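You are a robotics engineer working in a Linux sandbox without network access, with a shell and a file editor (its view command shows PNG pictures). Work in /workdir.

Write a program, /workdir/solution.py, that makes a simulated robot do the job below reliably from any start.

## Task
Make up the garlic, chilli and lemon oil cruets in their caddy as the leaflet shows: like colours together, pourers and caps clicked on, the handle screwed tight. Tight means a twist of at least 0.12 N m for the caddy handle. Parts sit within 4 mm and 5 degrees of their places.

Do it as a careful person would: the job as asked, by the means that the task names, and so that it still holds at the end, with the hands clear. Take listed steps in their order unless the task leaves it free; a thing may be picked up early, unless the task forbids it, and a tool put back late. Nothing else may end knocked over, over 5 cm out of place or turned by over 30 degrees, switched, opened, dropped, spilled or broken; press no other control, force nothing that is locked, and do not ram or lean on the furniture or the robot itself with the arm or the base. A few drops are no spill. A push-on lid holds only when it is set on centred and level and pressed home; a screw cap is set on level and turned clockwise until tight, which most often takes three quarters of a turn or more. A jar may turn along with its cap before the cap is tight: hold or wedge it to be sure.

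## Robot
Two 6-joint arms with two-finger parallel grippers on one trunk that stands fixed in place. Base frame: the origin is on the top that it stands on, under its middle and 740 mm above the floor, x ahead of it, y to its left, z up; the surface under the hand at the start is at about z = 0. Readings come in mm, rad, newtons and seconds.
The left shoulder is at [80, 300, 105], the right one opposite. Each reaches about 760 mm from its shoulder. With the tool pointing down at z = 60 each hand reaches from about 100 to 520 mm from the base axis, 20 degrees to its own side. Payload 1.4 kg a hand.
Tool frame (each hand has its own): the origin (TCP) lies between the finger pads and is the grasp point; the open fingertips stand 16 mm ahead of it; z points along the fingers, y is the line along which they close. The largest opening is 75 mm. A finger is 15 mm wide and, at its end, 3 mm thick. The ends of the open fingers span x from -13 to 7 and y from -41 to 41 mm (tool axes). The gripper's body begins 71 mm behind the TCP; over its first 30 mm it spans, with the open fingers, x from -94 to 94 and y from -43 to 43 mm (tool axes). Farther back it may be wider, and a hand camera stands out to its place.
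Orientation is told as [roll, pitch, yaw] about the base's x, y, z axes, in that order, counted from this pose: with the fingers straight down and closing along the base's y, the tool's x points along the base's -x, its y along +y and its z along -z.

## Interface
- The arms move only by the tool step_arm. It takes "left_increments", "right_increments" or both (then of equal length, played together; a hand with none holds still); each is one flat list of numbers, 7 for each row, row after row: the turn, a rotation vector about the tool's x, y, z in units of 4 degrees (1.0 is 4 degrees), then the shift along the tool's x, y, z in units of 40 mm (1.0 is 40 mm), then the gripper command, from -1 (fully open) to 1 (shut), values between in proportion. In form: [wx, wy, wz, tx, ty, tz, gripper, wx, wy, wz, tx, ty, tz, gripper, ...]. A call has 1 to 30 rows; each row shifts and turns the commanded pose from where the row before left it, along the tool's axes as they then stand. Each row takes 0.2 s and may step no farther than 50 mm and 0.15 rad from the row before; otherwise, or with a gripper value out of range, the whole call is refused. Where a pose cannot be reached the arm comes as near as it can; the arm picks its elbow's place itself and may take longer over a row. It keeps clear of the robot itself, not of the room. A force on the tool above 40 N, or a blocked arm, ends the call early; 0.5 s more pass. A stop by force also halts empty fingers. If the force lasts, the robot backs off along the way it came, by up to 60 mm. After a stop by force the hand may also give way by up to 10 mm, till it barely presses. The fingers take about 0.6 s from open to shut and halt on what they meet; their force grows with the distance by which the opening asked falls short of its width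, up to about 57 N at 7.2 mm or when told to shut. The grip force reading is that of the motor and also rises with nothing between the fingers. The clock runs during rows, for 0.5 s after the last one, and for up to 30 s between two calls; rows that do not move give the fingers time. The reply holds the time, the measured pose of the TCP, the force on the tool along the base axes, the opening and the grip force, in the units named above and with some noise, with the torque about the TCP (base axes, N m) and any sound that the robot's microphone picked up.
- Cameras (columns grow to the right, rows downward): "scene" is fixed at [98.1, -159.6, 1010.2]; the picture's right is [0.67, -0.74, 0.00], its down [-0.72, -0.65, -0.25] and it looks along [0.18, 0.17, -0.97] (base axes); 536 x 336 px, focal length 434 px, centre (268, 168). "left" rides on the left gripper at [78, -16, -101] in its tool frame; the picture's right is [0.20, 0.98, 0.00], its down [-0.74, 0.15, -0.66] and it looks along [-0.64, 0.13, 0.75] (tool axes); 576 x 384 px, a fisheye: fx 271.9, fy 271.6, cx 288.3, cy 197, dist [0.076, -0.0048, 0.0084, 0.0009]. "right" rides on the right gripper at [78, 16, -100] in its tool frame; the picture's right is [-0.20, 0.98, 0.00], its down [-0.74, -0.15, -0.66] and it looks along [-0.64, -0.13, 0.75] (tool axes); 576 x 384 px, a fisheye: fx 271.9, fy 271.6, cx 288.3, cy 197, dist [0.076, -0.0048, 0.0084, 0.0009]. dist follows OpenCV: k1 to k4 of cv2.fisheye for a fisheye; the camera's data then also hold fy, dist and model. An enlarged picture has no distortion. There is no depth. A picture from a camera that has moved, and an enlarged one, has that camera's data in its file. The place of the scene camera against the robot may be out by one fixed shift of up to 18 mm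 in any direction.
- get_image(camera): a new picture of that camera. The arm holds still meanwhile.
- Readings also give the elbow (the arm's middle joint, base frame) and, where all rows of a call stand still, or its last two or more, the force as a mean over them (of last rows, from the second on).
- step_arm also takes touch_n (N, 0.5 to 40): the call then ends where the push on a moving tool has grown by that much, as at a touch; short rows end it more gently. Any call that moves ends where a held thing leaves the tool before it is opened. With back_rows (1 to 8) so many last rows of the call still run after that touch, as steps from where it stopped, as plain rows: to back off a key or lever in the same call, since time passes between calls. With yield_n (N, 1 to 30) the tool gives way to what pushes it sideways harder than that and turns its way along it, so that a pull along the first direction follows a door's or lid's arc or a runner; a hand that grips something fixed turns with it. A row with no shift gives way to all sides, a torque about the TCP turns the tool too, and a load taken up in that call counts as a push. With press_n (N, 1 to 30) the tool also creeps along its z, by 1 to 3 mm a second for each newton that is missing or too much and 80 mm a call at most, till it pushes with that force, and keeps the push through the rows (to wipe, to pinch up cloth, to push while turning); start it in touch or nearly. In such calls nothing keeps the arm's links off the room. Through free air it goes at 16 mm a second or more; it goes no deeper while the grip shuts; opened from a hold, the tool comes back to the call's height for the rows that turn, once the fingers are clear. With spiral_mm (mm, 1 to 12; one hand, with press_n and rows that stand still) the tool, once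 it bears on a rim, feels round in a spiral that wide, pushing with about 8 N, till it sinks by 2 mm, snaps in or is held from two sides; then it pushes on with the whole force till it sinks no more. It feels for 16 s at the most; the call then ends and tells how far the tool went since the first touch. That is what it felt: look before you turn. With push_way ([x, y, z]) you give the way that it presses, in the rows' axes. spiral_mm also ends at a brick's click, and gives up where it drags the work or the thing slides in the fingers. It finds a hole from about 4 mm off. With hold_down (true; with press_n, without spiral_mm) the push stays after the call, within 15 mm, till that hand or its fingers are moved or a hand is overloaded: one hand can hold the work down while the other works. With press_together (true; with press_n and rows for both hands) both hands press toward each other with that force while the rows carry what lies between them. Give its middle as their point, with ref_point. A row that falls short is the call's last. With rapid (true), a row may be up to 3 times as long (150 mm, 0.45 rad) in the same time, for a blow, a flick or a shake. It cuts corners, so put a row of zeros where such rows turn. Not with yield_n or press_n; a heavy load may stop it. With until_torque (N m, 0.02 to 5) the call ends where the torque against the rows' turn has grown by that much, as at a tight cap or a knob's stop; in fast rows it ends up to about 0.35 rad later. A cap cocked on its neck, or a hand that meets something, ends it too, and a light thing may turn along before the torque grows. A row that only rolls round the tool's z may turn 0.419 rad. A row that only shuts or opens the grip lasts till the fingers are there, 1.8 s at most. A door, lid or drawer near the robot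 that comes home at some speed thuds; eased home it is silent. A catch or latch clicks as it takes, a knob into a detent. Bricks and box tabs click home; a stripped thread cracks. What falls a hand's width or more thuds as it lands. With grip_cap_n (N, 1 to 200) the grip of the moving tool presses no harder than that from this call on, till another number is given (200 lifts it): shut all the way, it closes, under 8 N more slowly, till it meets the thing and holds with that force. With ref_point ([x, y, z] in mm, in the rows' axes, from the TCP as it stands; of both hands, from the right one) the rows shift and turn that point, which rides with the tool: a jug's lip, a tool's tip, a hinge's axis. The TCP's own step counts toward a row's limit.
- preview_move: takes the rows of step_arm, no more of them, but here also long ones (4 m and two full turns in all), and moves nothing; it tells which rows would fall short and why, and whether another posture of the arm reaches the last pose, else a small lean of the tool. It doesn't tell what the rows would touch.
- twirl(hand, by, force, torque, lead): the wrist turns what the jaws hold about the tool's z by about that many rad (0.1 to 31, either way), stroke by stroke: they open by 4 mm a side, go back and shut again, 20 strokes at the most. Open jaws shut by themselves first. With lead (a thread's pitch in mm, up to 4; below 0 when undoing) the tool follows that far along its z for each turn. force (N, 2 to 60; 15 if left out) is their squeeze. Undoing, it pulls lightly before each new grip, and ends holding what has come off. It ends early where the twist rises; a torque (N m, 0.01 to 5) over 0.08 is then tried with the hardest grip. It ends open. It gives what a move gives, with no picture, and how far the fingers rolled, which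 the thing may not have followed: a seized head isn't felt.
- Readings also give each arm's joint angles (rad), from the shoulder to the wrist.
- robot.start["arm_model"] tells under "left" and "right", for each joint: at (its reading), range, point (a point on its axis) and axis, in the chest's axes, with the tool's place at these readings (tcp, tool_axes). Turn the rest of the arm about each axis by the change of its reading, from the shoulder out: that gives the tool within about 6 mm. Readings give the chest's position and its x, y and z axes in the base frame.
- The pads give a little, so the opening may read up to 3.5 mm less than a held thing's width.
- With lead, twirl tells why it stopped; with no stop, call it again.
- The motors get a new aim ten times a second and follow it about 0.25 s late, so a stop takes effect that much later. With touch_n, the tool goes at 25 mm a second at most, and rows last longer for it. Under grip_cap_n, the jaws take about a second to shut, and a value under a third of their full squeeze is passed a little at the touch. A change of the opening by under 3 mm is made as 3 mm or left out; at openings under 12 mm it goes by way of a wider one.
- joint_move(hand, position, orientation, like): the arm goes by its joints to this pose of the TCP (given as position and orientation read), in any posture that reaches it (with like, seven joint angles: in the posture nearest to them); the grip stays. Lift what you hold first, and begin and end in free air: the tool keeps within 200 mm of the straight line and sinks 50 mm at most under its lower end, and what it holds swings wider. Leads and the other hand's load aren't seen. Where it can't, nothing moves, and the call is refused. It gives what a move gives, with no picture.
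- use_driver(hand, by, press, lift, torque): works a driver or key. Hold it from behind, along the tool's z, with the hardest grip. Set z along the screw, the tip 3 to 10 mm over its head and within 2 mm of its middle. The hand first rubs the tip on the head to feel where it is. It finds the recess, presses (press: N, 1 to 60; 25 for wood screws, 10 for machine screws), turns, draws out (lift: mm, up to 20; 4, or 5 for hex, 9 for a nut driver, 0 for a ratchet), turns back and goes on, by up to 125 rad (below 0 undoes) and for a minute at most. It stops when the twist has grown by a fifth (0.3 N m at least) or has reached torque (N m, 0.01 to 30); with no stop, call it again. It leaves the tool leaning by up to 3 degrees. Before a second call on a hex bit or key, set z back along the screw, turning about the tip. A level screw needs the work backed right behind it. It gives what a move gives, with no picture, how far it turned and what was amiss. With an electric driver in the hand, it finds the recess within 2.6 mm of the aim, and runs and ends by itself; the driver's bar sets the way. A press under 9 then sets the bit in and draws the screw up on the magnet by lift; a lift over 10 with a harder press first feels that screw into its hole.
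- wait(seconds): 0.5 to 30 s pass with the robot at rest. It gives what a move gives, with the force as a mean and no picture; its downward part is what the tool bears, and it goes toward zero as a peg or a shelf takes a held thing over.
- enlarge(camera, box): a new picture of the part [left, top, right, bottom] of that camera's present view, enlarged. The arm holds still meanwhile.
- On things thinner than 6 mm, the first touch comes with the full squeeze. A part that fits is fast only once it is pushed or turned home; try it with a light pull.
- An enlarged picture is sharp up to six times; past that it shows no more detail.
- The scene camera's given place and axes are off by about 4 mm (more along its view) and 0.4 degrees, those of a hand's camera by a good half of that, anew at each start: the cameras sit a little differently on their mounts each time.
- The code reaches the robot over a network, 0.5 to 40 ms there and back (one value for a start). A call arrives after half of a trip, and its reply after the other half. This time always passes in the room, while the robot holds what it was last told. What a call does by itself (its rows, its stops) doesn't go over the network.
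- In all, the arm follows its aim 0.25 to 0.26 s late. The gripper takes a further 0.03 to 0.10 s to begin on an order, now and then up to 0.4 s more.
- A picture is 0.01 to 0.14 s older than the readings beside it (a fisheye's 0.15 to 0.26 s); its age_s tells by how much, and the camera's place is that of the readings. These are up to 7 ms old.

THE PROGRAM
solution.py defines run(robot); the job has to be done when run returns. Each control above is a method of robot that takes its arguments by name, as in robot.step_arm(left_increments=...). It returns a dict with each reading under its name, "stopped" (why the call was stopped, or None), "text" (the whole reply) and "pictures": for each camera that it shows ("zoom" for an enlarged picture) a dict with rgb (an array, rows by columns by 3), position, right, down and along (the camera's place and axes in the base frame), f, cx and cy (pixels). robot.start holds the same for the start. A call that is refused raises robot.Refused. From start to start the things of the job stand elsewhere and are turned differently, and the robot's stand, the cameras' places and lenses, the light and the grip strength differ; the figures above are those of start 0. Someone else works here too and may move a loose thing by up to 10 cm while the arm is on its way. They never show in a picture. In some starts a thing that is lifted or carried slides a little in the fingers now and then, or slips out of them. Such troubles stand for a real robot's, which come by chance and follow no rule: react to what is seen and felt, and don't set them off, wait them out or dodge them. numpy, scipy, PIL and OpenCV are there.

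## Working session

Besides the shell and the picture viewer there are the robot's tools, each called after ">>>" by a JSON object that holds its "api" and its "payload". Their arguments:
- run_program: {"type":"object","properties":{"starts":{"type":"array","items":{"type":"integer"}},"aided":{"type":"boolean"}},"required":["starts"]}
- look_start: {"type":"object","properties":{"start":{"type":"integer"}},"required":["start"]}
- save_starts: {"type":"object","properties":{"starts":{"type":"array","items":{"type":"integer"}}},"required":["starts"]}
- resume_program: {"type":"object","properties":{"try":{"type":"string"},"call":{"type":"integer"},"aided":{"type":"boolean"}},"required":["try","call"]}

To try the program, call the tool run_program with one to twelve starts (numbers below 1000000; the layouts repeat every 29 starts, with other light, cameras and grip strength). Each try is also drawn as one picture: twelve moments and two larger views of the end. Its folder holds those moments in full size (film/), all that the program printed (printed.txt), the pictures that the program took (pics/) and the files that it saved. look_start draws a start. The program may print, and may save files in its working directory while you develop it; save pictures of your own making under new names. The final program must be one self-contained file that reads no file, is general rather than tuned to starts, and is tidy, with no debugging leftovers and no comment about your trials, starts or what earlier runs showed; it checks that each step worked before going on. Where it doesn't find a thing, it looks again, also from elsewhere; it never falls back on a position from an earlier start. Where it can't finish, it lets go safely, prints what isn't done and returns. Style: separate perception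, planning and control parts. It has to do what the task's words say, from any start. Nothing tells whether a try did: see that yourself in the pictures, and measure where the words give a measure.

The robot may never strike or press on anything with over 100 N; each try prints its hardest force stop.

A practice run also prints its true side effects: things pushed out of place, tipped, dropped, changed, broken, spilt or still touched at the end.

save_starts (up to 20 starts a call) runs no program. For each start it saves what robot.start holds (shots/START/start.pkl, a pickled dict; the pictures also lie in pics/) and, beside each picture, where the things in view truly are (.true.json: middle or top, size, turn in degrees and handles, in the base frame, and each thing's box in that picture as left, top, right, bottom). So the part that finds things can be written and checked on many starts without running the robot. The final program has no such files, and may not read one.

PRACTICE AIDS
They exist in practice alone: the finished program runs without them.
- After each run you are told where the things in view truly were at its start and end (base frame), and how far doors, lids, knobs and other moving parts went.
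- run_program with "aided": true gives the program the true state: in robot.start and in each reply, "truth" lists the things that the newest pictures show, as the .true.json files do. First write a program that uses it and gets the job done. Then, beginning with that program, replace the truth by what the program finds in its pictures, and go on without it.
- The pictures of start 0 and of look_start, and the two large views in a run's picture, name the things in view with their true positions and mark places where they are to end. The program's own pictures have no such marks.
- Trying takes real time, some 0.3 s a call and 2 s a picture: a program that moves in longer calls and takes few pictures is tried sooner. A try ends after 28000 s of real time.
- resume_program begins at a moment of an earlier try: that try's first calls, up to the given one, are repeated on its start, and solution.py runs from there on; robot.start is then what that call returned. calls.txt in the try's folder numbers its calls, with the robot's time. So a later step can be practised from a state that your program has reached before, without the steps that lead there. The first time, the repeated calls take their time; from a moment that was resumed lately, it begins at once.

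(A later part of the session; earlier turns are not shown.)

```bash
cd /workdir && cat src/e_plan.py
```

```text
# ======================================================================
# Planning: room for the arm
# ======================================================================

def finger_points():
    """Points on one finger, closed to the middle, as (x, y, z, radius)."""
    rows = []
    for z in (16, 11, 5, -2, -10, -19, -29, -40, -50, -60):
        back = -8 - 0.9 * (16 - z)
        thick = np.interp(-z, [-15, 12, 24, 60], [3, 7.7, 12.4, 27])
        rows += [(x, y, z, 0) for x in np.linspace(back, 6.5, 2 + int((6.5 - back) / 12))
                 for y in (0, thick)]
    return np.array(rows)


FINGER_POINTS = finger_points()
HAND_BALLS = np.array(
    [(x, y, -72, 13) for x in (-80, -60, -40, -20, 0) for y in (-52, -31, -10, 10, 31, 52)]
    + [(x, y, -60, 8) for x in (-90, -78) for y in (-38, -25, -12, 0, 12, 25, 38)]
    + [(-44, 0, z, 36) for z in (-105, -135, -165)] + [(x, 0, -122, 13) for x in (5, 25, 45, 62)])
CAMERA_BALL = np.array([85, 18, -110, 24])
HAND_BOXES = [(-8, (8, 32), -12, 20), (-30, (30, 50), -60, -12), (-40, (48, 58), -90, -55),
              (-44, (30, 30), -205, -90), (50, (55, 36), -140, -82)]
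UPPER_ARM_RADIUS = 48.0
WALL = 660.0


def hand_balls(side, opening):
    """The hand in its tool's frame, as balls."""
    finger = FINGER_POINTS + [0, opening / 2, 0, 0]
    return np.vstack([finger, finger * [1, -1, 1, 1], HAND_BALLS,
                      CAMERA_BALL * [1, -1 if side == "left" else 1, 1, 1]])


def part_balls(kind, where):
    """A part with this pose, as balls along its axis."""
    rows = []
    for radius, foot, top in BULK[kind]:
        for z in np.linspace(foot, top, 2 + int((top - foot) / 12)):
            rows += [(*apply(where, radius * level(k * math.pi / 4) + UP * z), 0) for k in range(8)]
    return np.array(rows)


def moved(balls, by):
    return np.column_stack([apply(by, balls[:, :3]), balls[:, 3]])


def link_balls(points):
    """The arm from its shoulder to its wrist, as balls; points are its joints."""
    shares = np.linspace(0, 1, 6)[:, None]
    middles = np.vstack([a + shares * (b - a) for a, b in zip(points[1:4], points[2:5])])
    return np.column_stack([middles, np.repeat([45, 45, 40], 6)])


def gap_to_line(balls, a, b):
    """How far the balls stay from the stretch between two points."""
    shares = np.clip((balls[:, :3] - a) @ (b - a) / norm(b - a) ** 2, 0, 1)[:, None]
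    return (np.linalg.norm(balls[:, :3] - a - shares * (b - a), axis=1) - balls[:, 3]).min()


class Obstacles:
    """Upright boxes with rounded corners, each in a frame of its own."""

    def __init__(self):
        self.frames, self.sizes = np.zeros((0, 4, 4)), np.zeros((0, 5))

    def add(self, where, radius, foot, top, half=(0, 0)):
        self.frames = np.concatenate([self.frames, inverse(where)[None]])
        self.sizes = np.vstack([self.sizes, [*half, radius, foot, top]])

    def add_part(self, part):
        if part.kind == "tray":
            for k in range(4):
                half = np.abs(level((k + 1) * math.pi / 2)[:2]) * (TRAY_HALF - 2)
                middle = level(k * math.pi / 2) * [*TRAY_HALF - 2, 0]
                self.add(part.pose @ pose(middle), 1, -10, TRAY_RIM, half)
            return
        for radius, foot, top in BULK[part.kind]:
            self.add(part.pose, radius, foot, top)

    def add_feet(self, belief):
        """The foot of each arm, and the room over its plate that the robot keeps clear of."""
        for tool in belief.tools.values():
            foot = tool.kinematics.base * [1, 1, 0]
            self.add(pose(foot), 56, 0, 170)
            self.add(pose(foot), 9, 0, 76, (34, 100))

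    def gaps(self, balls):
        """How far each ball stays from the nearest obstacle."""
        local = balls[:, :3] @ self.frames[:, :3, :3].transpose(0, 2, 1) + self.frames[:, None, :3, 3]
        sizes = self.sizes[:, None]
        out = np.maximum(np.abs(local[..., :2]) - sizes[..., :2], 0)
        beside = np.hypot(out[..., 0], out[..., 1]) - sizes[..., 2]
        above = np.maximum(sizes[..., 3] - local[..., 2], local[..., 2] - sizes[..., 4])
        apart = np.where((beside > 0) & (above > 0), np.hypot(beside, above),
                         np.maximum(beside, above))
        return apart.min(axis=0) - balls[:, 3]


def parking_joints(kinematics):
    """A posture high up and out of the way on the arm's own side."""
    azimuth = 0.45 * np.sign(kinematics.base[1])
    place = kinematics.base * [1, 1, 0] + 190 * level(azimuth) + UP * 300
    return kinematics.solve(pose(place, tool_rotation(azimuth, 50 * DEG)))


class Room:
    """What one arm has to keep clear of, and how much room it has in a posture.

    With alone, the other arm is taken to be parked, wherever it is now.
    """

    JOINT_MARGIN = 2.5 * DEG

    def __init__(self, belief, side, without=(), alone=False):
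        self.belief, self.tool = belief, belief.tools[side]
        self.kinematics = self.tool.kinematics
        self.things, self.feet, self.rim = Obstacles(), Obstacles(), Obstacles()
        self.feet.add_feet(belief)
        self.rim.add_part(belief.tray)
        self.add_fixtures()
        other = belief.tools[other_side(side)]
        self.add_arm(other.kinematics, parking_joints(other.kinematics) if alone else other.joints)
        for part in belief.found_parts():
            if part not in without and part.root is not self.tool:
                self.things.add_part(part)
        held = belief.held_by(self.tool)
        self.load = np.zeros((0, 4)) if held is None else part_balls(held.kind, held.local)

    def add_fixtures(self):
        """The table, the camera's pole, the wall, and what stands behind and beyond the tray."""
        add, tray = self.things.add, self.belief.tray
        add(pose(), 5000, -500, -2)
        add(pose(), 55, 0, 1000)
        add(pose([WALL + 100, 0, 0]), 0, 0, 1000, (100, 2000))
        if tray.known:
            x, y, _ = tray.middle
            add(tray.pose, 0, -10, TRAY_FLOOR - 2, TRAY_HALF)
            add(pose([x + 345, y - 75, 0], rot([0, 0.3, 0])), 0, -100, 340, (191, 250))
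            add(pose([400, y - 600, 0]), 0, 0, 70, (500, 300))
        else:
            add(pose([620, -280, 0], rot([0, 0.3, 0])), 0, -100, 340, (191, 400))

    def add_arm(self, kinematics, joints):
        tool, points, _ = kinematics.chain(joints)
        for a, b in zip([points[0] * [1, 1, 0], *points[1:4]], points[1:5]):
            self.things.add(pose(a, rot_onto(UP, unit(b - a))), 60, -40, norm(b - a) + 40)
        for x, half, foot, top in HAND_BOXES:
            self.things.add(tool @ pose([x, 0, 0]), 10, foot, top, half)

    def cover_unknown(self, top):
        """Takes the whole table to be filled up to this height."""
        self.things.add(pose([600, 0, 0]), 0, -100, top, (460, 900))

    def joints(self, tool):
        """The true joint angles for a tool pose, and their least margin; None if out of reach."""
        joints = self.kinematics.solve(tool)
        if joints is None:
            return None, -1.0
        margin = self.margin(joints)
        return (joints if margin > self.JOINT_MARGIN else None), margin

    def tilted(self, tool, step):
        """The posture for a tool pose, tilted outward as far as the wrist needs it, or None."""
        axis = np.cross(level(heading_of(tool[:3, 3] - self.kinematics.base)), UP)
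        postures = (self.joints(turned(tool, axis * tilt, tool[:3, 3]))[0]
                    for tilt in np.arange(0, 61 * DEG, step))
        return next((joints for joints in postures if joints is not None), None)

    def margin(self, joints):
        """How far the joints are from their limits; only a close call is reckoned in full."""
        low, high = self.kinematics.limits.T
        for rounds in (0, 1):
            read = self.tool.joints_to_read(joints, rounds)
            margin = min((read - low).min(), (high - read).min(), read[2] - 28 * DEG)
            if not -2 * DEG < margin < 10 * DEG:
                break
        return margin

    def gap(self, joints, opening, loaded=True):
        """The least gap between the arm, with what it holds, and anything else."""
        tool, points, _ = self.kinematics.chain(joints)
        hand = hand_balls(self.tool.side, opening)
        if loaded:
            hand = np.vstack([hand, self.load])
        hand = moved(hand, tool)
        return min(self.things.gaps(np.vstack([hand, link_balls(points)])).min(),
                   self.feet.gaps(hand).min(), gap_to_line(hand, *points[1:3]) - UPPER_ARM_RADIUS,
                   self.tool.gap_to(joints, self.tool.barred))

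    def pinches_rim(self, tool, width):
        """Whether the fingers would meet the tray's rim as they close to this width."""
        tips = FINGER_POINTS[FINGER_POINTS[:, 2] > 0]
        swept = [(tips + [0, width / 2 + out, 0, 0]) * [1, way, 1, 1]
                 for out in (0, 2.5, 5) for way in (1, -1)]
        return self.rim.gaps(moved(np.vstack(swept), tool)).min() < 1.5

    def sight_gap(self, tool, target, spare):
        """How widely the camera's line of sight passes things, but for its last stretch."""
        eye = apply(tool, self.tool.camera.local[:3, 3])
        steps = np.arange(spare, max(norm(eye - target), spare + 1), 8.0)[:, None]
        line = target + steps * unit(eye - target)
        return self.things.gaps(np.column_stack([line, np.zeros(len(line))])).min()

    # ---- paths

    def leg_is_free(self, a, b, opening, needed):
        """Whether the straight way between two postures keeps the gap that needed asks for."""
        share = 0.0
        length = np.abs(b - a) @ JOINT_LEVERS + 1
        while share < 1:
            joints = a + share * (b - a)
            gap = self.gap(joints, opening)
            spare = gap - needed(joints)
            if spare < 0:
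                return False
            share += max(spare, 12) / length
        return True

    def path(self, goal, opening):
        """Postures that lead from the present one to goal, as roomily as can be; None if none do."""
        ways = [(14, 0, self.raised), (10, 40, self.raised), (6, 90, self.raised),
                (6, 90, self.roomier)]
        return next(filter(None, (self.route(goal, opening, *way) for way in ways)), None)

    def route(self, goal, opening, margin, grace, stops_near):
        """A way to goal whose gaps widen to the margin, from so far beyond its ends on."""
        start = self.tool.joints
        ends = [(self.kinematics.chain(q)[0][:3, 3], self.gap(q, opening)) for q in (start, goal)]

        def needed(joints):
            here = self.kinematics.chain(joints)[0][:3, 3]
            return min(margin, *(gap - 1.5 + 0.12 * max(0, norm(here - end) - grace)
                                 for end, gap in ends))

        def length(route):
            return sum(np.abs(b - a) @ [5, 4, 3, 2, 1.5, 1] for a, b in zip(route[:-1], route[1:]))

        ways_out, ways_in = ([None, *stops_near(end, opening, needed)] for end in (start, goal))
        routes = [[q for q in (start, a, middle, b, goal) if q is not None]
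                  for middle in (None, parking_joints(self.kinematics))
                  for a in ways_out for b in ways_in]
        known = {}
        for route in sorted(routes, key=length):
            legs = list(zip(route[:-1], route[1:]))
            if any(known.get((id(a), id(b))) is False for a, b in legs):
                continue
            for a, b in legs[::2] + legs[1::2]:
                if (id(a), id(b)) not in known:
                    known[id(a), id(b)] = self.leg_is_free(a, b, opening, needed)
                if not known[id(a), id(b)]:
                    break
            else:
                return route[1:]
        return None

    def roomier(self, joints, opening, needed):
        """The roomiest of many postures, drawn at random, that a free way leads to from here."""
        draw = np.random.default_rng(0).normal
        near = [joints + draw(size=6) * reach / JOINT_LEVERS for reach in np.linspace(20, 150, 600)]
        near = sorted((q for q in near if self.margin(q) > self.JOINT_MARGIN),
                      key=lambda q: -self.gap(q, opening))
        return itertools.islice(
            (q for q in near if self.leg_is_free(joints, q, opening, needed)), 12)

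    def raised(self, start, opening, needed):
        """Free postures above this one."""
        tool = self.kinematics.chain(start)[0]
        outward = level(heading_of(tool[:3, 3] - self.kinematics.base))
        postures = (self.tilted(shifted(tool, UP * rise - outward * back), 10 * DEG)
                    for rise in (35, 75, 120, 180, 240) for back in (0, 70))
        return [q for q in postures if q is not None and self.gap(q, opening) > needed(q)]


# ======================================================================
# Planning: grasps and views
# ======================================================================

# A way to hold a part: the tool's pose in the part's frame, the part's width there,
# and the turns of that pose about the part's axis that are worth a try.
Hold = namedtuple("Hold", "cost grasp width turns")
# A way to take a part: the arm, the hold's pose and width, the opening to come with,
# the least gap allowed on the way, how high above the part the hand first stops to
# look, the rests on the table that the part may be brought to (None if it goes to
# its seat), and the tool's pose over that place.
Pick = namedtuple("Pick", "cost side grasp width opening gap rise rests end",
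                  defaults=(None, None))
# A pose on the table in which a part may be left, and the cost of going on from there.
Rest = namedtuple("Rest", "cost pose")
# A way to put a part down: the tool's poses from the end back to where it comes from.
Placing = namedtuple("Placing", "cost way")
LEAST_GAP = 3.0
HOVER = 14.0


@contextmanager
def supposing(part, where):
    """Lets a part rest in this pose for the time being."""
    before = part.parent, part.local
    part.parent, part.local = None, where
    try:
        yield
    finally:
        part.parent, part.local = before


def grasp_at(height, tilt, reach):
    """The tool's pose on a part: tilted from its axis, the tips reaching so far past the axis."""
    rotation = tool_rotation(0, tilt)
    return pose(UP * height - rotation @ [-1, 0, FINGERTIP - reach], rotation)


def usual_grasp(kind, tilt, reach):
    """The grasp that is as low on a part as it may be when the part is put in its place."""
    grasp = grasp_at(0, tilt, reach)
    tips = apply(grasp, [(-5.6, 0, FINGERTIP), (5.6, 0, FINGERTIP)])
    return shifted(grasp, UP * (HANDLING[kind].lowest - tips[:, 2].min()))


def reach_for_depth(tilt, depth):
    """The reach with which a fingertip's leading corner lies so deep beyond a part's axis."""
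    return (depth - 5.6 * abs(math.cos(tilt))) / max(abs(math.sin(tilt)), 0.4)


def downward_in(where):
    """The heading, in a part's own frame, of the side that faces down."""
    return heading_of(-where[2, :3])
< truncated lines 330-378 >
... opening), or None if
        none costs less than limit.
        """
        ranked = []
        for index, (cost, tools, _) in enumerate(options):
            awkward = self.posture_cost(room, tools) if cost < limit else None
            if awkward is not None:
                ranked.append((cost + awkward, index))
        best = None
        for cost, index in sorted(ranked):
            if cost >= limit:
                break
            _, tools, target = options[index]
            cost += 1.5 * ramp(room.sight_gap(tools[0], target, 38), 10, -10)
            for extra, opening in openings:
                crowding = self.crowding_cost(room, tools, opening, least, limit - cost - extra)
                if crowding is not None:
                    limit = cost + extra + crowding
                    best = limit, index, opening
        return best

    # ---- putting down

    def ways_to_seat(self, room, part, grasp):
        """The handle comes in sideways between two cruets, the other parts from above."""
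        handling, seat = HANDLING[part.kind], self.belief.seat_pose(part)
        top = UP * (handling.clear + HOVER)
        tracks = [[0 * top, top / 3, 2 * top / 3, top]]
        if part.kind == "handle":
            gaps = [seat[:3, :3] @ -unit(ring_place(colour) * [1, 1, 0]) for colour in COLOURS]
            tracks = [[0 * top, top, top + 50 * gap, top + 105 * gap] for gap in gaps]
            tracks = [track for track in tracks if room.things.gaps(
                part_balls(part.kind, shifted(seat, track[-1]))).min() > 8]
        for track, heading in itertools.product(tracks, self.HEADINGS):
            yield (0, [shifted(seat @ spun(heading) @ grasp, shift) for shift in track],
                   apply(seat, UP * handling.entry))

    def ways_to_rest(self, part, grasp, rests):
        """A squat part may be let go leaning, where the hand could not stand it upright."""
        most = HANDLING[part.kind].rights
        for rest in rests:
            lying, floor = lean_of(rest.pose) > 25 * DEG, lowest_of(part.kind, rest.pose)
            fingers_down = downward_in(rest.pose) - heading_of(grasp[:3, 2]) if lying else 0
            for share in (0,) if lying or not most else (0, -0.4, 0.4, -0.7, 0.7, -1, 1):
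                lean = pose(rotation=rot(grasp[:3, 1] * share * most))
                for turn in self.HEADINGS + fingers_down:
                    end = set_on(part.kind, rest.pose @ spun(turn) @ lean, floor)
                    if (end @ grasp)[2, 2] < -0.3:
                        yield (rest.cost + 2 * share ** 2,
                               [shifted(end @ grasp, UP * up) for up in (0, 20, 45)], end[:3, 3])

    def placing(self, room, part, grasp, width, rests, limit=math.inf):
        """The best way to bring a part in this grasp to one of the rests, or else its seat."""
        options = list(self.ways_to_seat(room, part, grasp) if rests is None
                       else self.ways_to_rest(part, grasp, rests))
        best = self.station(room, options, [(0, width + 10)], LEAST_GAP, limit)
        return best and Placing(best[0], options[best[1]][1])

    def clutter(self, part):
        """What a part left on the table has to stay clear of; the handle may lie across a rim."""
        things, rims = Obstacles(), part.kind != "handle"
        if rims:
            things.add(pose(self.belief.cruet_tray), CRUET_TRAY_RADIUS, 0, TRAY_RIM)
        things.add_feet(self.belief)
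        for other in self.belief.found_parts():
            if other is not part and (rims or other.kind != "tray"):
                things.add_part(other)
        return things

    def free_spots(self, part, count):
        """Some clear spots between the middles of the trays, the roomiest first."""
        belief, chosen = self.belief, []
        x, y = np.meshgrid(np.arange(190, 341, 10.0),
                           np.arange(belief.tray.middle[1] - 60, belief.cruet_tray[1], 10))
        spots = np.column_stack([x.ravel(), y.ravel(), np.zeros(x.size)])
        spots[:, 2] = belief.floor_heights(spots)
        gaps = self.clutter(part).gaps(np.column_stack([spots + UP * 4, np.zeros(len(spots))]))
        merits = np.minimum(gaps, 80) - 0.03 * np.linalg.norm(spots - part.middle, axis=1)
        merits[gaps < width_of(part.kind) / 2 + 14] = -math.inf
        while len(chosen) < count and merits.max() > -math.inf:
            chosen.append(spots[merits.argmax()])
            merits[np.linalg.norm(spots - chosen[-1], axis=1) < 45] = -math.inf
        return chosen

    def lying_poses(self, part):
        """Poses of the part on its side, at free spots and turned every way."""
        things = self.clutter(part)
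        poses = (lying_pose(part.kind, spot, heading)
                 for spot in self.free_spots(part, 6) for heading in self.HEADINGS[::2])
        return [where for where in poses if things.gaps(part_balls(part.kind, where)).min() > 7]

    def useful_rests(self, part, poses, onward_rests, count):
        """The first few of the poses from which the part can be taken on."""
        rests = []
        for where in poses:
            with supposing(part, where):
                onward = self.pick(part, onward_rests)
            if onward:
                rests.append(Rest(onward.cost, where))
            if len(rests) == count:
                break
        return [rest._replace(cost=rest.cost - min(r.cost for r in rests)) for rest in rests]

    def any_rests(self, part):
        """Rests for a held part that cannot be brought to where it was meant to go."""
        rests = []
        if part.kind != "handle":
            rests += [Rest(0, pose(spot)) for spot in self.free_spots(part, 5)]
        if part.kind != "cruet" or not part.upright:
            rests += [Rest(6, where) for where in self.lying_poses(part)]
        return rests

    @staticmethod
    def stroke(room, tool, axis):
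        """How far the hand can swing about the handle: counter-clockwise, and clockwise."""
        ends, opening = [], HANDLING["handle"].width + 12
        for way in (1, -1):
            angle = 0.0
            while angle < 80 * DEG:
                joints, margin = room.joints(turned(tool, UP * way * (angle + 4 * DEG), axis))
                if margin < 5 * DEG or room.gap(joints, opening, False) < 5:
                    break
                angle += 4 * DEG
            ends.append(angle)
        return ends

    # ---- picking up

    def holds(self, part, to_lay):
        """Holds that suit the way the part rests; there are more if it is only to be laid down."""
        kind, width, lean = part.kind, HANDLING[part.kind].width, lean_of(part.pose)
        if part.upright:
            best_tilt = (10 if HANDLING[kind].push else 20) * DEG
            for tilt in self.TILTS:
                yield Hold(4 * (tilt - best_tilt) ** 2, usual_grasp(kind, tilt, 7), width,
                           self.HEADINGS)
            return
        for (cost, depth), way in itertools.product(self.DEPTHS, (1, -1)):
            turns = downward_in(part.pose) + (way < 0) * math.pi + self.ROLLS
            if lean > 160 * DEG:
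                turns = self.HEADINGS
            for tilt in way * self.STEEP_TILTS[np.abs(self.STEEP_TILTS - lean) < 55 * DEG]:
                grasp = usual_grasp(kind, tilt, reach_for_depth(tilt, depth))
                yield Hold(cost, grasp, width, turns)
                if kind == "cap":
                    yield Hold(cost + 1.5, shifted(grasp, UP * 4), width, turns)
            for (height, across), pitch in itertools.product(OTHER_HOLDS[kind] * to_lay, self.PITCHES):
                tilt = way * min(lean + pitch, 150 * DEG)
                yield Hold(cost, grasp_at(height, tilt, reach_for_depth(tilt, depth)), across, turns)
        if to_lay and kind == "cap":
            yield from self.holds_by_ends(part)

    def holds_by_ends(self, part):
        """Holds of a lying cap by its ends; some are askew or off its axis, to keep off a rim."""
        for skew, off, (cost, depth), way in itertools.product(
                self.SKEWS, (0, 3.5, -3.5), self.DEPTHS, (1, -1)):
            grasp = (pose(head_of(part.kind), rot([way * math.pi / 2, 0, 0]))
                     @ grasp_at(0, math.pi / 2, depth) @ pose([off, 0, 0], rot(UP * skew)))
            width = height_of(part.kind) + 10 * abs(skew)
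            yield Hold(1 + cost + 5 * abs(skew) + 0.2 * abs(off), grasp, width,
                       downward_in(part.pose) + self.PITCHES)

    def picking(self, room, part, hold, gap, limit):
        """The best way for one arm to come at a part for this hold, or None."""
        height = hold.grasp[2, 3]
        rise = max(45.0, height_of(part.kind) - height + 30) if part.upright else 45.0
        grasps = [spun(turn) @ hold.grasp for turn in hold.turns]
        grasps = [grasp for grasp in grasps if not room.pinches_rim(part.pose @ grasp, hold.width)]
        options = [(0 if part.upright else 4 * (part.pose @ grasp)[2, 1] ** 2,
                    [shifted(part.pose @ grasp, UP * up) for up in (0, 10, 25, rise)],
                    apply(part.pose, UP * height)) for grasp in grasps]
        snug = hold.width + 5 * (part.kind == "infuser")
        best = self.station(room, options, [(0, snug + 16), (0.5, snug + 11), (1.5, snug + 7)],
                            gap, limit)
        return best and Pick(best[0], room.tool.side, grasps[best[1]], hold.width, best[2], gap, rise)

    def pick(self, part, rests, gap=LEAST_GAP):
        """The best pick after which the same hand can bring the part to a rest or its seat."""
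        best, to_lay = None, bool(rests) and lean_of(rests[0].pose) > 25 * DEG
        for side in SIDES:
            room, room_after = (Room(self.belief, side, gone, alone=True) for gone in ([], [part]))
            for hold in self.holds(part, to_lay):
                limit = (best.cost if best else math.inf) - hold.cost
                pick = limit > 0 and self.picking(room, part, hold, gap, limit)
                placing = pick and self.placing(room_after, part, pick.grasp, hold.width, rests,
                                                limit - pick.cost)
                if placing:
                    best = pick._replace(cost=hold.cost + pick.cost + placing.cost, rests=rests,
                                         end=placing.way[-1])
        return best

    def still_fits(self, part, plan):
        """Whether a pick can be made, now that more is known of where things are."""
        room, tool = Room(self.belief, plan.side), part.pose @ plan.grasp
        joints, _ = room.joints(tool)
        return (joints is not None and room.gap(joints, plan.opening) > plan.gap - 1.5
                and not room.pinches_rim(shifted(tool, 1.5 * UP), plan.width))

    def next_pick(self, part):
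        """The pick that gets a part on: to its seat if it can, else to a better rest.

        A fallen part that has to be pressed home is stood up first. One that lies
        awkwardly is first laid down elsewhere. Tight gaps are the last resort.
        """
        must_stand = not part.upright and HANDLING[part.kind].push > 0
        onward, pick = None, None if must_stand else self.pick(part, None)
        if must_stand or part.upright and pick is None and part.kind != "handle":
            onward = self.useful_rests(part, map(pose, self.free_spots(part, 12)), None, 4)
            pick = self.pick(part, onward)
        if pick and (part.upright or pick.cost < self.AWKWARD * (1 + part.rested)):
            return pick
        laid = [] if part.upright else self.useful_rests(part, self.lying_poses(part), onward, 8)
        return (self.pick(part, laid) or pick or self.pick(part, onward, 0)
                or self.pick(part, laid, 0))

    # ---- views

    def high_postures(self, room, count):
        """Free postures, drawn at random, in which the camera looks down on the table."""
        draw, base = self.random.uniform, room.kinematics.base
        for _ in range(count):
            azimuth = draw(-1.5, 1.0) * np.sign(base[1])
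            place = base * [1, 1, 0] + draw(90, 450) * level(azimuth) + UP * draw(130, 330)
            rotation = tool_rotation(azimuth, draw(5, 45) * DEG) @ rot(UP * draw(-2, 2))
            rotation = rot(level(azimuth) * draw(-0.5, 0.5)) @ rotation
            joints, _ = room.joints(pose(place, rotation))
            if joints is not None:
                yield joints, pose(place, rotation)

    def sight_worth(self, tool, tool_pose, points, best_distance):
        """How well the camera would see each point from this tool pose, from 0 to 1."""
        camera = tool_pose @ tool.camera.local
        seen = apply(inverse(camera), points)
        uv, distance = tool.lens.project(seen), np.linalg.norm(seen, axis=1)
        inside = np.minimum(uv, tool.lens.size - uv).min(axis=1)
        steep = (camera[2, 3] - points[:, 2]) / distance
        hidden = gripper_hides(tool.opening, tool.camera.local[:3, 3],
                               apply(tool.camera.local, seen), 8)
        slanting = np.interp(steep, (0.25, 0.6, 0.85, 0.95), (0, 1, 1, 0.3))
        return (ramp(inside, 15, 45) * slanting * ~hidden * (seen[:, 2] > 0)
                * np.minimum(1, (best_distance / distance) ** 2))

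    def view(self, rooms, points, weights, like=None):
        """Arms and postures that would see most of the weighted points, best first.

        Postures near the one given as like are much preferred.
        """
        views = []
        for room in rooms:
            tool = room.tool
            for joints, tool_pose in self.high_postures(room, 500):
                worth = weights @ self.sight_worth(tool, tool_pose, points, 330)
                if like is not None:
                    worth *= math.exp(-np.abs(joints - like) @ [1.5, 1.5, 1, 1, 0.7, 0.5])
                views.append((worth * (1 - 0.03 * np.abs(joints - tool.joints).sum()), room, joints))
        views.sort(key=lambda view: -view[0])
        return ((room, joints) for _, room, joints in views
                if room.gap(joints, room.tool.opening) > 20)

    def close_view(self, room, sight, target, taken):
        """Free postures that see a target past all in sight, across the lines taken; best first."""
        tool, views = room.tool, []
        for joints, tool_pose in self.high_postures(room, 2500):
            line = unit(apply(tool_pose, tool.camera.local[:3, 3]) - target)
            fresh = min((1 - (line @ other) ** 2 for other in taken), default=1)
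            worth = self.sight_worth(tool, tool_pose, target[None], 220)[0] * (0.05 + fresh)
            if worth > 0:
                views.append((worth * (1 - 0.03 * np.abs(joints - tool.joints).sum()),
                              joints, tool_pose))
        views.sort(key=lambda view: -view[0])
        return (joints for _, joints, tool_pose in views
                if sight.sight_gap(tool_pose, target, 22) > 7 and room.gap(joints, tool.opening) > 20)
```

```bash
cd /workdir && sed -n 328,382p src/e_plan.py; cat dev.py
```

```text
    """The heading, in a part's own frame, of the side that faces down."""
    return heading_of(-where[2, :3])


def spun(angle):
    return pose(rotation=rot(UP * angle))


class Planner:
    """Chooses arms, grasps, places to put things and places to look from."""

    HEADINGS = np.arange(0, 360, 15) * DEG
    TILTS = np.array([20, 25, 15, 30, 10, 35, 40, 45, 50, 0, -10, -20]) * DEG
    STEEP_TILTS = np.array([55, 50, 45, 60, 65, 40, 30, 20, 10]) * DEG
    PITCHES = np.array([0, 15, -15, 30, -30, 45, -45]) * DEG
    DEPTHS = [(0, 8), (0.2, 6), (1.4, 3.5), (4, 2)]
    ROLLS = np.array([0, 20, -20, 40, -40]) * DEG
    SKEWS = np.array([0, 8, -8, 16, -16]) * DEG
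    AWKWARD = 9.0

    def __init__(self, belief):
        self.belief = belief
        self.random = np.random.default_rng(0)

    @staticmethod
    def posture_cost(room, tools):
        """How awkward the tool poses are for the arm; None if one is out of reach."""
        cost = 0.0
        for tool in tools:
            joints, margin = room.joints(tool)
            if joints is None:
                return None
            cost = max(cost, 3 * ramp(margin, 14 * DEG, 2 * DEG) ** 2
                       + 0.25 * (joints[4] - math.pi / 2) ** 2 + 0.08 * joints[5] ** 2)
        return cost

    @staticmethod
    def crowding_cost(room, tools, opening, least, limit):
        """The cost of coming near things at these poses; None if too near or beyond limit."""
        cost = 0.0
        for tool in tools:
            gap = room.gap(room.kinematics.solve(tool), opening, False) if limit > 0 else -math.inf
            cost = max(cost, 0.15 * max(0, 7.5 - gap) ** 2)
            if gap < least or cost >= limit:
                return None
        return cost

    def station(self, room, options, openings, least, limit):
        """The cheapest of the options (cost, tool poses, point to see) with one of the openings.

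        Each opening comes with its cost. Gives (cost, index, opening), or None if
        none costs less than limit.
        """
        ranked = []
        for index, (cost, tools, _) in enumerate(options):
import glob,pickle,time,sys
exec(compile(''.join(open(f).read() for f in sorted(glob.glob('/workdir/src/[a-y]_*.py'))),'/workdir/_all.py','exec'))
open('/workdir/_all.py','w').write(''.join(open(f).read() for f in sorted(glob.glob('/workdir/src/[a-y]_*.py'))))
from truth import truth
from mont import mont
np.set_printoptions(precision=2,suppress=True,linewidth=200)
TN={'white cruet':'garlic oil cruet','red cruet':'chilli oil cruet','yellow cruet':'lemon oil cruet','white infuser':'garlic infuser','red infuser':'chilli infuser','yellow infuser':'lemon infuser','caddy':'cruet caddy','handle':'caddy handle','tray':'pourer tray',**{c+' pourer':c+' pourer' for c in('white','red','yellow')},**{c+' cap':c+' spout cap' for c in('white','red','yellow')}}
def overlay(view,rgb,parts=None,k=1.5,gain=1.4):
    im=cv2.resize(np.clip(rgb[...,::-1]*gain,0,255).astype(np.uint8),None,fx=k,fy=k,interpolation=cv2.INTER_CUBIC)
    for p in parts or view.belief.found_parts():
        sp=inverse(view.tool.camera.pose)@p.pose;o,_=view.outline(p,sp)
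        for u in (view.picture.project(apply(sp,o.points))+.5)*k: cv2.circle(im,tuple(np.round(u*4-2).astype(int)),3,(0,255,0),-1,shift=2)
    return im[::-1,::-1].copy()
def stream(f):
    with open(f,'rb') as h:
        while True:
            try: yield pickle.load(h)
            except Exception: return
def load(run):
    """pics[n] = raw picture dict, snaps[n] = belief after picture n"""
    run=sorted(glob.glob(f'/workdir/runs/{run}*'))[0]
    pics={};n=0
    for name,k,rep in stream(run+'/rec.pkl'):
        if name in('get_image','enlarge'): n+=1;pics[n]=next(iter(rep['pictures'].values()))
    return pics,dict(stream(run+'/snap.pkl'))
class _U(pickle.Unpickler):
    def persistent_load(s, n): return None if n == 'robot' else globals()[n]
    def find_class(s, m, n):
        return globals()[n] if n in globals() and isinstance(globals()[n], type) and not m.startswith(('numpy','builtins','collections')) else super().find_class(m, n)
def job_at(run, call):
    return _U(open(sorted(glob.glob(f'/workdir/runs/{run}*'))[0] + f'/state_{call}.pkl', 'rb')).load()
```

```bash
cd /workdir && cat src/g_job.py
```

```text
# ======================================================================
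# The job
# ======================================================================

class Unfinished(Exception):
    """The job cannot go on."""


def around(where, radius, heights):
    """Points that frame an upright stretch of a thing with this pose."""
    ring = [radius * level(k * math.pi / 4) for k in range(8)]
    return apply(where, [point + UP * z for point in ring for z in heights])


def around_part(part):
    return around(part.pose, width_of(part.kind) / 2 + 6, (0, height_of(part.kind)))


class Job:
    ORDER = ("cruet", "infuser", "pourer", "cap", "handle")
    NEIGHBOURS = {"caddy": (), "cruet": ("cruet", "handle"), "handle": ("cruet",),
                  "infuser": ("infuser", "pourer"), "pourer": ("infuser", "pourer"),
                  "cap": ("cap", "pourer")}
    TRIES = 24

    def __init__(self, robot):
        self.robot, self.belief = robot, Belief(robot.start)
        self.planner = Planner(self.belief)
        self.arms = {side: Arm(robot, self.belief, side) for side in SIDES}
        self.parked = set()
        self.sightings = {part: 0 for part in self.belief.parts.values()}
        self.finger_looks = {side: 0 for side in SIDES}
        self.rests = None
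        self.misfits = self.misses = 0
        self.screwed = 0.0

    def parts_of(self, *kinds):
        return [part for kind in kinds for part in self.belief.parts.values() if part.kind == kind]

    # ---- getting about

    def room(self, side, without=()):
        room = Room(self.belief, side, without)
        tops = [part.top for part in self.parts_of("caddy", *self.ORDER) if not part.located]
        if tops:
            room.cover_unknown(max(tops) + 4)
        return room

    def travel(self, arm, joints, opening=None):
        """Takes the arm to a posture along a free path."""
        route = self.room(arm.side).path(joints, max(opening or 0, arm.tool.opening))
        if route is None:
            raise Setback(f"the {arm.side} arm has no free path")
        self.parked.discard(arm.side)
        arm.follow(route, opening)

    def travel_to(self, arm, tool, opening=None):
        joints, _ = self.room(arm.side).joints(tool)
        if joints is None:
            raise Setback("a pose is out of reach")
        self.travel(arm, joints, opening)

    def park(self, arm):
        if arm.side not in self.parked:
            self.travel(arm, parking_joints(arm.tool.kinematics))
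            self.parked.add(arm.side)

    def use(self, side):
        """The arm of this side, once the other one is out of the way."""
        self.park(self.arms[other_side(side)])
        return self.arms[side]

    def rise(self, arm, *heights):
        """Lifts a hand straight up through these heights, tilting it as far as the wrist needs."""
        room, start = self.room(arm.side), arm.tool.pose
        route = [room.tilted(shifted(start, UP * (z - start[2, 3])), 2 * DEG) for z in heights]
        arm.follow([joints for joints in route if joints is not None] or [arm.tool.joints])

    # ---- looking

    def take_in(self, view, parts=None):
        """Follows the parts (or all, the vivid ones first) in a view; gives the verdict on each."""
        if parts is None:
            parts = self.parts_of("caddy", "pourer", "infuser", "cruet", "cap", "handle", "tray")
            parts.sort(key=lambda part: part.colour <= WHITE and part.kind != "caddy")
        verdicts = {}
        for part in parts:
            verdicts[part] = view.follow(part) if part.located else HIDDEN
            self.sightings[part] += verdicts[part] == SEEN
        return verdicts

    def likely_place(self, part):
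        if part.known:
            return part.middle * [1, 1, 0]
        near = [other.middle for other in self.parts_of(*self.NEIGHBOURS[part.kind]) if other.found]
        return np.mean(near, axis=0) * [1, 1, 0] if near else None

    def chances(self, part, points):
        """How likely a part that is not found is to be at each point."""
        place = self.likely_place(part)
        if place is None:
            return np.exp(-0.5 * (((points - [300, 50, 20]) / [90, 300, 1]) ** 2).sum(axis=1))
        return np.exp(-0.5 * (np.linalg.norm(points - place, axis=1) / 90) ** 2) + 0.01

    def search(self, parts):
        """Looks from more and more places till each part has been seen twice."""
        x, y = np.meshgrid(*(np.arange(a, b, 40) for a, b in WORK_AREA.T))
        points = np.column_stack([x.ravel(), y.ravel(), np.full(x.size, 20.0)])
        unseen = {part: np.ones(len(points)) for part in parts}
        for looks in range(20):
            wanted = [part for part in parts if not part.found or self.sightings[part] < 2]
            if not wanted:
                return
            goals, weights = [points], [np.zeros(len(points))]
            for part in wanted:
                if part.found:
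                    goals.append(apply(part.pose, [0 * UP, UP * height_of(part.kind)]))
                    weights.append([0.5, 0.5])
                else:
                    chances = self.chances(part, points) * unseen[part]
                    weights[0] += chances / chances.sum()
            view = self.look_out(np.vstack(goals), np.concatenate(weights))
            self.take_stock(view, wanted, looks)
            worth = self.planner.sight_worth(view.tool, view.tool.pose, points, 400)
            for part in parts:
                unseen[part] *= 1 - 0.85 * worth
        lost = [part.name for part in parts if not part.found]
        if lost:
            raise Unfinished("not found: " + ", ".join(lost))

    def look_out(self, points, weights=None, sides=SIDES, like=None):
        """A view, by an empty hand, from where most of the weighted points are in sight."""
        weights = np.ones(len(points)) if weights is None else weights
        rooms = [self.room(side) for side in sides
                 if self.belief.held_by(self.belief.tools[side]) is None]
        for room, joints in itertools.islice(self.planner.view(rooms, points, weights, like), 12):
            try:
                arm = self.use(room.tool.side)
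                self.travel(arm, joints, MAX_OPENING)
            except Setback:
                continue
            view = arm.look()
            if self.finger_looks[arm.side] < 3:
                self.finger_looks[arm.side] += view.follow_fingers()
            return view
        raise Unfinished("there is no place to look from")

    def get_bearings(self, arm, tool, part):
        """Looks about from postures like that of a tool pose, till the arm is sure enough in it."""
        joints = arm.tool.kinematics.solve(tool)
        marks = np.array([other.middle for other in self.belief.found_parts()
                          if other.colour > WHITE or other.kind == "caddy"])
        weights = 1 / (100 + np.linalg.norm(marks - part.middle, axis=1)) ** 2
        for _ in range(4):
            if self.belief.doubt_of_reach(arm.tool, joints, part) > 3:
                self.take_in(self.look_out(marks, weights, [arm.side], joints))

    def take_stock(self, view, wanted, looks):
        """Follows all that has been found, and looks for those of the wanted that have not."""
        for part, verdict in self.take_in(view).items():
            if part in wanted and part.found and (
                    verdict == MISSING
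                    or verdict == SEEN and view.colour_shown(part) not in (PLAIN, part.colour)):
                part.found = False
            part.known |= part.found and self.sightings[part] >= 2
        for part in sorted(wanted, key=lambda part: part.colour == WHITE):
            if not part.found and self.find(view, part, looks):
                self.sightings[part] = 1

    def find(self, view, part, looks):
        """With each look the search goes wider, and asks less of a cap, which is soon imagined."""
        place, radius = self.likely_place(part), 200 + 15 * looks
        if place is None:
            if part.colour <= WHITE and part.kind != "caddy":
                return False
            place, radius = np.zeros(3), 900
        return view.find(part, place, radius, 0.73 - 0.015 * looks if part.kind == "cap" else 0)

    def lose(self, part, why):
        """Notes that a part is no longer where it was believed to be."""
        if part.parent is not None:
            self.belief.attach(part, None)
        part.found, part.seated, part.disturbed = False, False, True
        self.sightings[part] = 0
        raise Setback(f"the {part.name} {why}")

    def survey(self):
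        for arm in self.arms.values():
            picture = Picture(self.robot.start["pictures"][arm.side], arm.wood)
            self.finger_looks[arm.side] += View(self.belief, arm.tool, picture).follow_fingers()
        for arm in self.arms.values():
            self.rise(arm, 170, 215, 275)
        self.search(self.parts_of("caddy", "pourer", "infuser", "cruet", "cap", "handle"))
        self.belief.place_trays()

    # ---- picking up

    def reach_for(self, part):
        """Brings the open fingers of the best hand round a part, looking on the way."""
        if part.parent is None and not (part.upright and part.kind in ("infuser", "handle")):
            self.belief.rest_on_floor(part)
        plan = self.planner.next_pick(part)
        if plan is None:
            for tool in self.belief.tools.values():
                tool.barred.clear()
            self.lose(part, "cannot be taken where it seems to be")
        arm, self.rests, part.grip = self.use(plan.side), plan.rests, plan.width
        if plan.rests is None:
            self.get_bearings(arm, plan.end, self.belief.caddy)
        self.get_bearings(arm, part.pose @ plan.grasp, part)
        self.travel_to(arm, shifted(part.pose @ plan.grasp, UP * plan.rise), plan.opening)
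        self.take_in(arm.look())
        above = arm.tool.pose
        try:
            self.look_at_pick(arm, part, plan, first=True)
            arm.slide(self.line_up(arm, part.pose @ plan.grasp, 20))
            arm.settle(shifted(part.pose @ plan.grasp, UP * 20), within=2.0)
            self.look_at_pick(arm, part, plan)
            short = arm.descend(self.line_up(arm, part.pose @ plan.grasp, 0))
            arm.settle(shifted(part.pose @ plan.grasp, UP * short), within=0.6)
            self.look_at_pick(arm, part, plan)
            arm.settle(shifted(part.pose @ plan.grasp, UP * short), within=0.6)
        except Setback as setback:
            if isinstance(setback, Blocked) or not part.found:
                arm.tool.note_failure()
            self.belief.doubt_arm(arm.tool)
            arm.lift(above[2, 3] - arm.tool.pose[2, 3])
            raise
        return arm

    @staticmethod
    def line_up(arm, grasp, rise):
        """Brings the hand right over its grasp; gives the pose so high above that."""
        arm.settle(shifted(grasp, UP * (arm.tool.pose[2, 3] - grasp[2, 3])), within=2.0)
        return shifted(grasp, UP * rise)

    def look_at_pick(self, arm, part, plan, first=False):
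        """The first look has to show the part; later on, it is dim in the hand's shadow."""
        focus = around_part(part)
        if part.kind == "handle":
            focus = around(part.pose, 20, (120, height_of(part.kind)))
        view = arm.look(focus)
        verdict = self.take_in(view, [part, self.belief.tray])[part]
        unsure = part.disturbed or part.rested or not part.upright
        if first and part.parent is None and unsure and view.reconsider(part):
            raise Setback(f"the {part.name} lies otherwise than it seemed")
        if verdict == MISSING or first and verdict == HIDDEN:
            self.lose(part, "is not where it was")
        if not self.planner.still_fits(part, plan):
            raise Setback(f"the {part.name} needs another grasp")

    def close_on(self, arm, part):
        opening = arm.set_opening(part.grip - 9)
        if not -4.5 < opening - part.grip < 0.5:
            arm.tool.note_failure()
            arm.set_opening(max(opening, part.grip) + 12)
            arm.lift(40)
            raise Setback(f"the fingers did not close on the {part.name}")

    def pick(self, part):
        arm = self.reach_for(part)
        self.close_on(arm, part)
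        self.belief.grasp(part, arm.tool)
        self.misfits, part.fast = 0, False
        arm.lift(30)
        self.check_hold(part)

    def check_hold(self, part):
        if part.held and part.parent.opening < part.grip - 6:
            self.lose(part, "slipped out of the fingers")

    # ---- putting down

    def carry(self, part):
        """Takes a held part to its seat, or to the rest that its pick was planned for.

        One that will not go on, try after try, is put down to be looked at and taken anew.
        """
        arm, handling = self.use(part.parent.side), HANDLING[part.kind]
        if self.rests is None and handling.push and self.misfits > 3:
            self.rests = self.planner.any_rests(part)
        if self.rests is None and self.is_over_seat(part):
            arm.slide(self.goal_over_seat(part, handling.clear + HOVER))
        else:
            placing = self.placing(arm, part)
            self.travel_to(arm, placing.way[-1])
            self.check_hold(part)
            self.take_in(arm.look())
            if self.rests is not None:
                return self.set_down(arm, part, placing.way[0] @ part.local)
        return self.mount_handle(arm, part) if part.kind == "handle" else self.insert(arm, part)

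    def placing(self, arm, part):
        """The way to where the part is to go, or failing that to any free spot."""
        room, grasp = self.room(arm.side), inverse(part.local)
        placing = self.planner.placing(room, part, grasp, part.grip, self.rests)
        if placing is None:
            self.rests = self.planner.any_rests(part)
            placing = self.planner.placing(room, part, grasp, part.grip, self.rests)
        if placing is None:
            raise Unfinished(f"there is no way to put the {part.name} down")
        return placing

    def set_down(self, arm, part, rest):
        arm.slide(shifted(rest @ inverse(part.local), UP * 6))
        arm.slide(rest @ inverse(part.local), step=8)
        arm.press(part.middle, 3)
        arm.set_opening(part.grip + 14)
        self.belief.let_go(part)
        arm.lift(45)
        if self.take_in(arm.look(around_part(part)), [part])[part] != SEEN:
            self.lose(part, "did not stay where it was put")

    # ---- putting in place

    def goal_over_seat(self, part, rise):
        """The tool's pose that holds the part upright, so high above its seat."""
        seat = self.belief.seat_pose(part) @ pose(UP * rise)
        return spun_like(part.pose, seat) @ inverse(part.local)

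    def off_seat(self, part):
        """Where the part's foot is, from its seat."""
        return apply(inverse(self.belief.seat_pose(part)), part.pose[:3, 3])

    def is_over_seat(self, part):
        return part.upright and norm(self.off_seat(part)[:2]) < 15

    def sits_right(self, part):
        """Whether a part is in its place; one that has to be made fast must be that."""
        off, lean = norm(self.off_seat(part)), lean_of(part.pose)
        if part.kind in ("cruet", "infuser"):
            return off < 4 and lean < 5 * DEG
        return part.fast and off < 12 and part.upright

    def supports_of(self, part):
        """What the part will rest on, from the caddy up."""
        support = self.belief.seat_of(part)[0]
        return [support] if support.kind == "caddy" else [*self.supports_of(support), support]

    def look_at_fit(self, part, eye):
        """Sees, with the camera of the arm eye, where the held part and its seat are.

        Clear glass is easily overlooked, so each time it takes one view more to give the seat up.
        """
        handling, supports = HANDLING[part.kind], self.supports_of(part)
        radius = width_of(part.kind) / 2 + 6
        focus = np.vstack([around(self.belief.seat_pose(part), max(radius, 28), handling.sight),
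                           around(part.pose, radius, (0, min(100, height_of(part.kind))))])
        verdicts = self.take_in(eye.look(focus), [*supports, part])
        of_supports = [verdicts[support] for support in supports]
        self.misses = 0 if SEEN in of_supports else self.misses + (MISSING in of_supports)
        if self.misses > self.misfits:
            self.misses, self.misfits = 0, self.misfits + 1
            self.lose(self.belief.caddy, "is not where it was")

    def watch(self, part, target, taken):
        """Turns the free hand's camera on a held part, from a new side; None if it cannot."""
        arm = self.arms[other_side(part.parent.side)]
        room, sight = self.room(arm.side), self.room(arm.side, [part, self.belief.caddy])
        for joints in itertools.islice(self.planner.close_view(room, sight, target, taken), 6):
            try:
                self.travel(arm, joints, MAX_OPENING)
            except Setback:
                continue
            taken.append(unit(arm.tool.camera.pose[:3, 3] - target))
            self.take_in(arm.look())
            return arm
        return None

    def approach(self, arm, part):
        """Comes down to just above where the fit gets close, looking on the way.

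        The free hand looks too where the holding hand sees too little, or after a misfit.
        """
        handling, taken = HANDLING[part.kind], []
        mouth = apply(self.belief.seat_pose(part), UP * handling.entry)
        for height, doubt in ((handling.clear + 7, 1.0), (handling.entry + 4, 0.65)):
            arm.settle(self.goal_over_seat(part, height), part.pose[:3, 3], 1.0)
            self.check_hold(part)
            self.belief.loosen(part, (0.15, 0.02, 0.15), (0.05, 0.3, 0.05), arm.tool.pose)
            for eye in (arm, self.arms[other_side(arm.side)])[:1 + bool(taken)]:
                self.look_at_fit(part, eye)
            while len(taken) < 3 and (self.belief.doubt_of_fit(part) > doubt
                                      or len(taken) < self.misfits):
                eye = self.watch(part, mouth, taken)
                if eye is None:
                    break
                self.look_at_fit(part, eye)
        self.use(arm.side)
        arm.settle(self.goal_over_seat(part, handling.entry + 2), part.pose[:3, 3], 0.5)

    def lower(self, arm, part, to):
        """Lowers a part in small steps, keeping it centred, till it is there or rests."""
        entry, aim = HANDLING[part.kind].entry, self.off_seat(part)[2]
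        while aim > to:
            aim = max(to, aim - (3.5 if aim > entry - 9 else 14))
            arm.slide(self.goal_over_seat(part, aim), step=8)
            before = self.off_seat(part)[2]
            if before > aim + 2.5:
                arm.press(part.middle, 6)
                aim = self.off_seat(part)[2]
                if aim > before - 1.5:
                    break
        if self.off_seat(part)[2] > 0.65 * entry:
            self.misfit(arm, part, "did not go in")

    def misfit(self, arm, part, why):
        """Notes that the part and its seat were not where they were believed to be."""
        self.misfits += 1
        self.belief.doubt_arm(arm.tool)
        self.belief.loosen(part, (1, 0.1, 1), (0.2, 2, 0.2), arm.tool.pose)
        raise Setback(f"the {part.name} {why}")

    def insert(self, arm, part):
        push, clicks = HANDLING[part.kind].push, arm.clicks
        self.approach(arm, part)
        self.lower(arm, part, 0.5 if push else -2)
        if push and arm.clicks == clicks:
            arm.press(part.middle, push)
        if push and arm.clicks == clicks:
            self.misfit(arm, part, "did not click")
        part.fast = push > 0
        self.belief.let_drift(arm.tool, 0.5)
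        self.belief.loosen(self.belief.caddy, (0.3, 0.3, 0), (0, 0, 0.3))
        self.release(arm, part)
        self.confirm(arm, part)

    def release(self, arm, part, height=0.0):
        """Lets go of a part that is so high above its seat, and takes the hand away."""
        support, local = self.belief.seat_of(part)
        arm.set_opening(part.grip + 12)
        local = spun_like(inverse(support.pose) @ part.pose, shifted(local, UP * height))
        self.belief.put(part, support, local)
        loose = 0.8 if part.kind in ("cruet", "infuser") else 0.2
        self.belief.loosen(part, (loose, loose, 2 * loose), (loose, loose, 0))
        self.rise(arm, arm.tool.pose[2, 3] + 25)

    def confirm(self, arm, part):
        """Checks by eye that a part sits in its place, from other sides too if need be."""
        handling, parts = HANDLING[part.kind], [*self.supports_of(part), part]
        focus = around(part.pose, 35, (min(handling.sight), height_of(part.kind)))
        verdict = self.take_in(arm.look(focus), parts)[part]
        for _ in range(3):
            if verdict != SEEN:
                verdict = self.take_in(self.look_out(focus), parts)[part]
        if verdict != SEEN:
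            self.lose(part, "is not seen in its place")
        if not self.sits_right(part):
            raise Setback(f"the {part.name} does not sit right")
        part.seated = True

    # ---- the handle

    def mount_handle(self, arm, part):
        """Brings the handle in between the cruets and starts it on the stud's thread."""
        if not self.is_over_seat(part):
            self.watch(part, apply(part.pose, UP * 10), [])
            self.use(arm.side)
            arm.slide(self.goal_over_seat(part, HANDLING[part.kind].clear + HOVER), step=15)
        stud, room = apply(self.belief.caddy.pose, UP * STUD_TOP), self.room(arm.side)
        back, forth = self.planner.stroke(room, self.goal_over_seat(part, 10), stud)
        back = min(back, self.planner.stroke(room, arm.tool.pose, stud)[0])
        arm.swing(stud, back)
        self.approach(arm, part)
        self.lower(arm, part, 1)
        arm.swing(part.middle, -back - forth, push=4)
        height = arm.tool.pose[2, 3]
        arm.lift(7)
        if arm.tool.pose[2, 3] > height + 3:
            self.misfit(arm, part, "has not caught its thread")
        arm.lift(-7)
        self.screwed, part.fast = back + forth, True
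        self.release(arm, part, THREAD_LENGTH)

    def tighten(self, part):
        """Screws the handle down, stroke by stroke, till it holds back hard."""
        arm, knob = self.reach_for(part), apply(part.pose, head_of(part.kind))
        back, forth = self.planner.stroke(self.room(arm.side, [part]), arm.tool.pose, knob)
        start, begun = turned(arm.tool.pose, UP * back, knob), self.screwed
        turns_in_thread, free = THREAD_LENGTH / THREAD_PITCH, [0.0]

        def behind():
            return wrap(heading_of(start[:3, 1]) - heading_of(arm.tool.pose[:3, 1]))

        while self.screwed < 2 * math.pi * (turns_in_thread + 1):
            arm.swing(knob, behind())
            sunk = THREAD_PITCH * (self.screwed - begun) / (2 * math.pi)
            arm.settle(shifted(start, -UP * sunk), within=0.8)
            self.close_on(arm, part)
            stopped = arm.swing(knob, -back - forth, until_torque=TIGHT_TWIST)
            self.screwed += behind()
            twist, tight = arm.twist(), np.median(free) + TIGHT_TWIST
            if (stopped or twist > tight - TIGHT_TWIST / 2) and self.nip_up(arm, knob, tight):
                self.belief.loosen(self.belief.caddy, (2, 2, 0), (0, 0, 3))
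                self.release(arm, part)
                if self.screwed < 2 * math.pi * (turns_in_thread - 1):
                    raise Unfinished("the handle jams before it is down")
                return
            free.append(twist)
            arm.set_opening(part.grip + 12)
        raise Unfinished("the handle does not get tight")

    @staticmethod
    def nip_up(arm, knob, tight):
        """Turns on by a few degrees; tells whether the twist has risen beyond tight."""
        for _ in range(4):
            arm.swing(knob, -2 * DEG)
            if arm.twist(4) > tight:
                return True
        return False

    # ---- the whole job

    def advance(self, part):
        """Takes the next step with a part, whatever state it is in."""
        self.check_hold(part)
        self.search([each for each in (*self.supports_of(part), part) if not each.found])
        if part.held:
            self.carry(part)
        elif not self.sits_right(part):
            self.pick(part)
        else:
            self.belief.attach(part, self.belief.seat_of(part)[0])
            if part.kind == "handle":
                self.tighten(part)
            part.seated = True

    def make_up(self, part):
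        for _ in range(self.TRIES):
            if part.seated:
                return
            try:
                self.advance(part)
            except Setback as setback:
                print("Trying again:", setback)
        if not part.seated:
            raise Unfinished(f"the {part.name} will not go to its place")

    def inspect(self):
        """Looks the caddy over from several sides; tells whether nothing has left its place."""
        unseen, misses = self.parts_of("cruet", "pourer", "cap", "handle"), Counter()
        for _ in range(4):
            if unseen:
                verdicts = self.take_in(self.look_out(np.array([part.middle for part in unseen])))
                unseen = [part for part in unseen if verdicts[part] != SEEN]
                misses.update(part for part in unseen if verdicts[part] == MISSING)
        gone = [part for part in unseen if misses[part] >= 3]
        for part in gone:
            with suppress(Setback):
                self.lose(part, "has left its place")
        return not gone

    def run(self):
        self.survey()
        for _ in range(3):
            for part in self.parts_of(*self.ORDER):
                self.make_up(part)
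            if self.inspect():
                return
        raise Unfinished("parts do not stay in their places")

    def clear_hands(self):
        """Puts down whatever is still held, and takes both arms out of the way."""
        for arm in self.arms.values():
            part = self.belief.held_by(arm.tool)
            for _ in range(4):
                if part is not None and part.held:
                    with suppress(Setback, Unfinished):
                        self.rests = self.planner.any_rests(part)
                        self.carry(part)
            if part is not None and part.held:
                with suppress(Setback):
                    arm.descend(shifted(arm.tool.pose, -UP * lowest_of(part.kind, part.pose)))
                self.belief.attach(part, None)
            with suppress(Setback):
                arm.set_opening(max(arm.asked, arm.tool.opening + 12))
                self.park(arm)


def run(robot):
    job = Job(robot)
    try:
        job.run()
    except (Unfinished, Setback) as why:
        left = [part.name for part in job.parts_of(*job.ORDER) if not part.seated]
        print(f"Stopped, since {why}. Not done:", ", ".join(left))
    job.clear_hands()
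```

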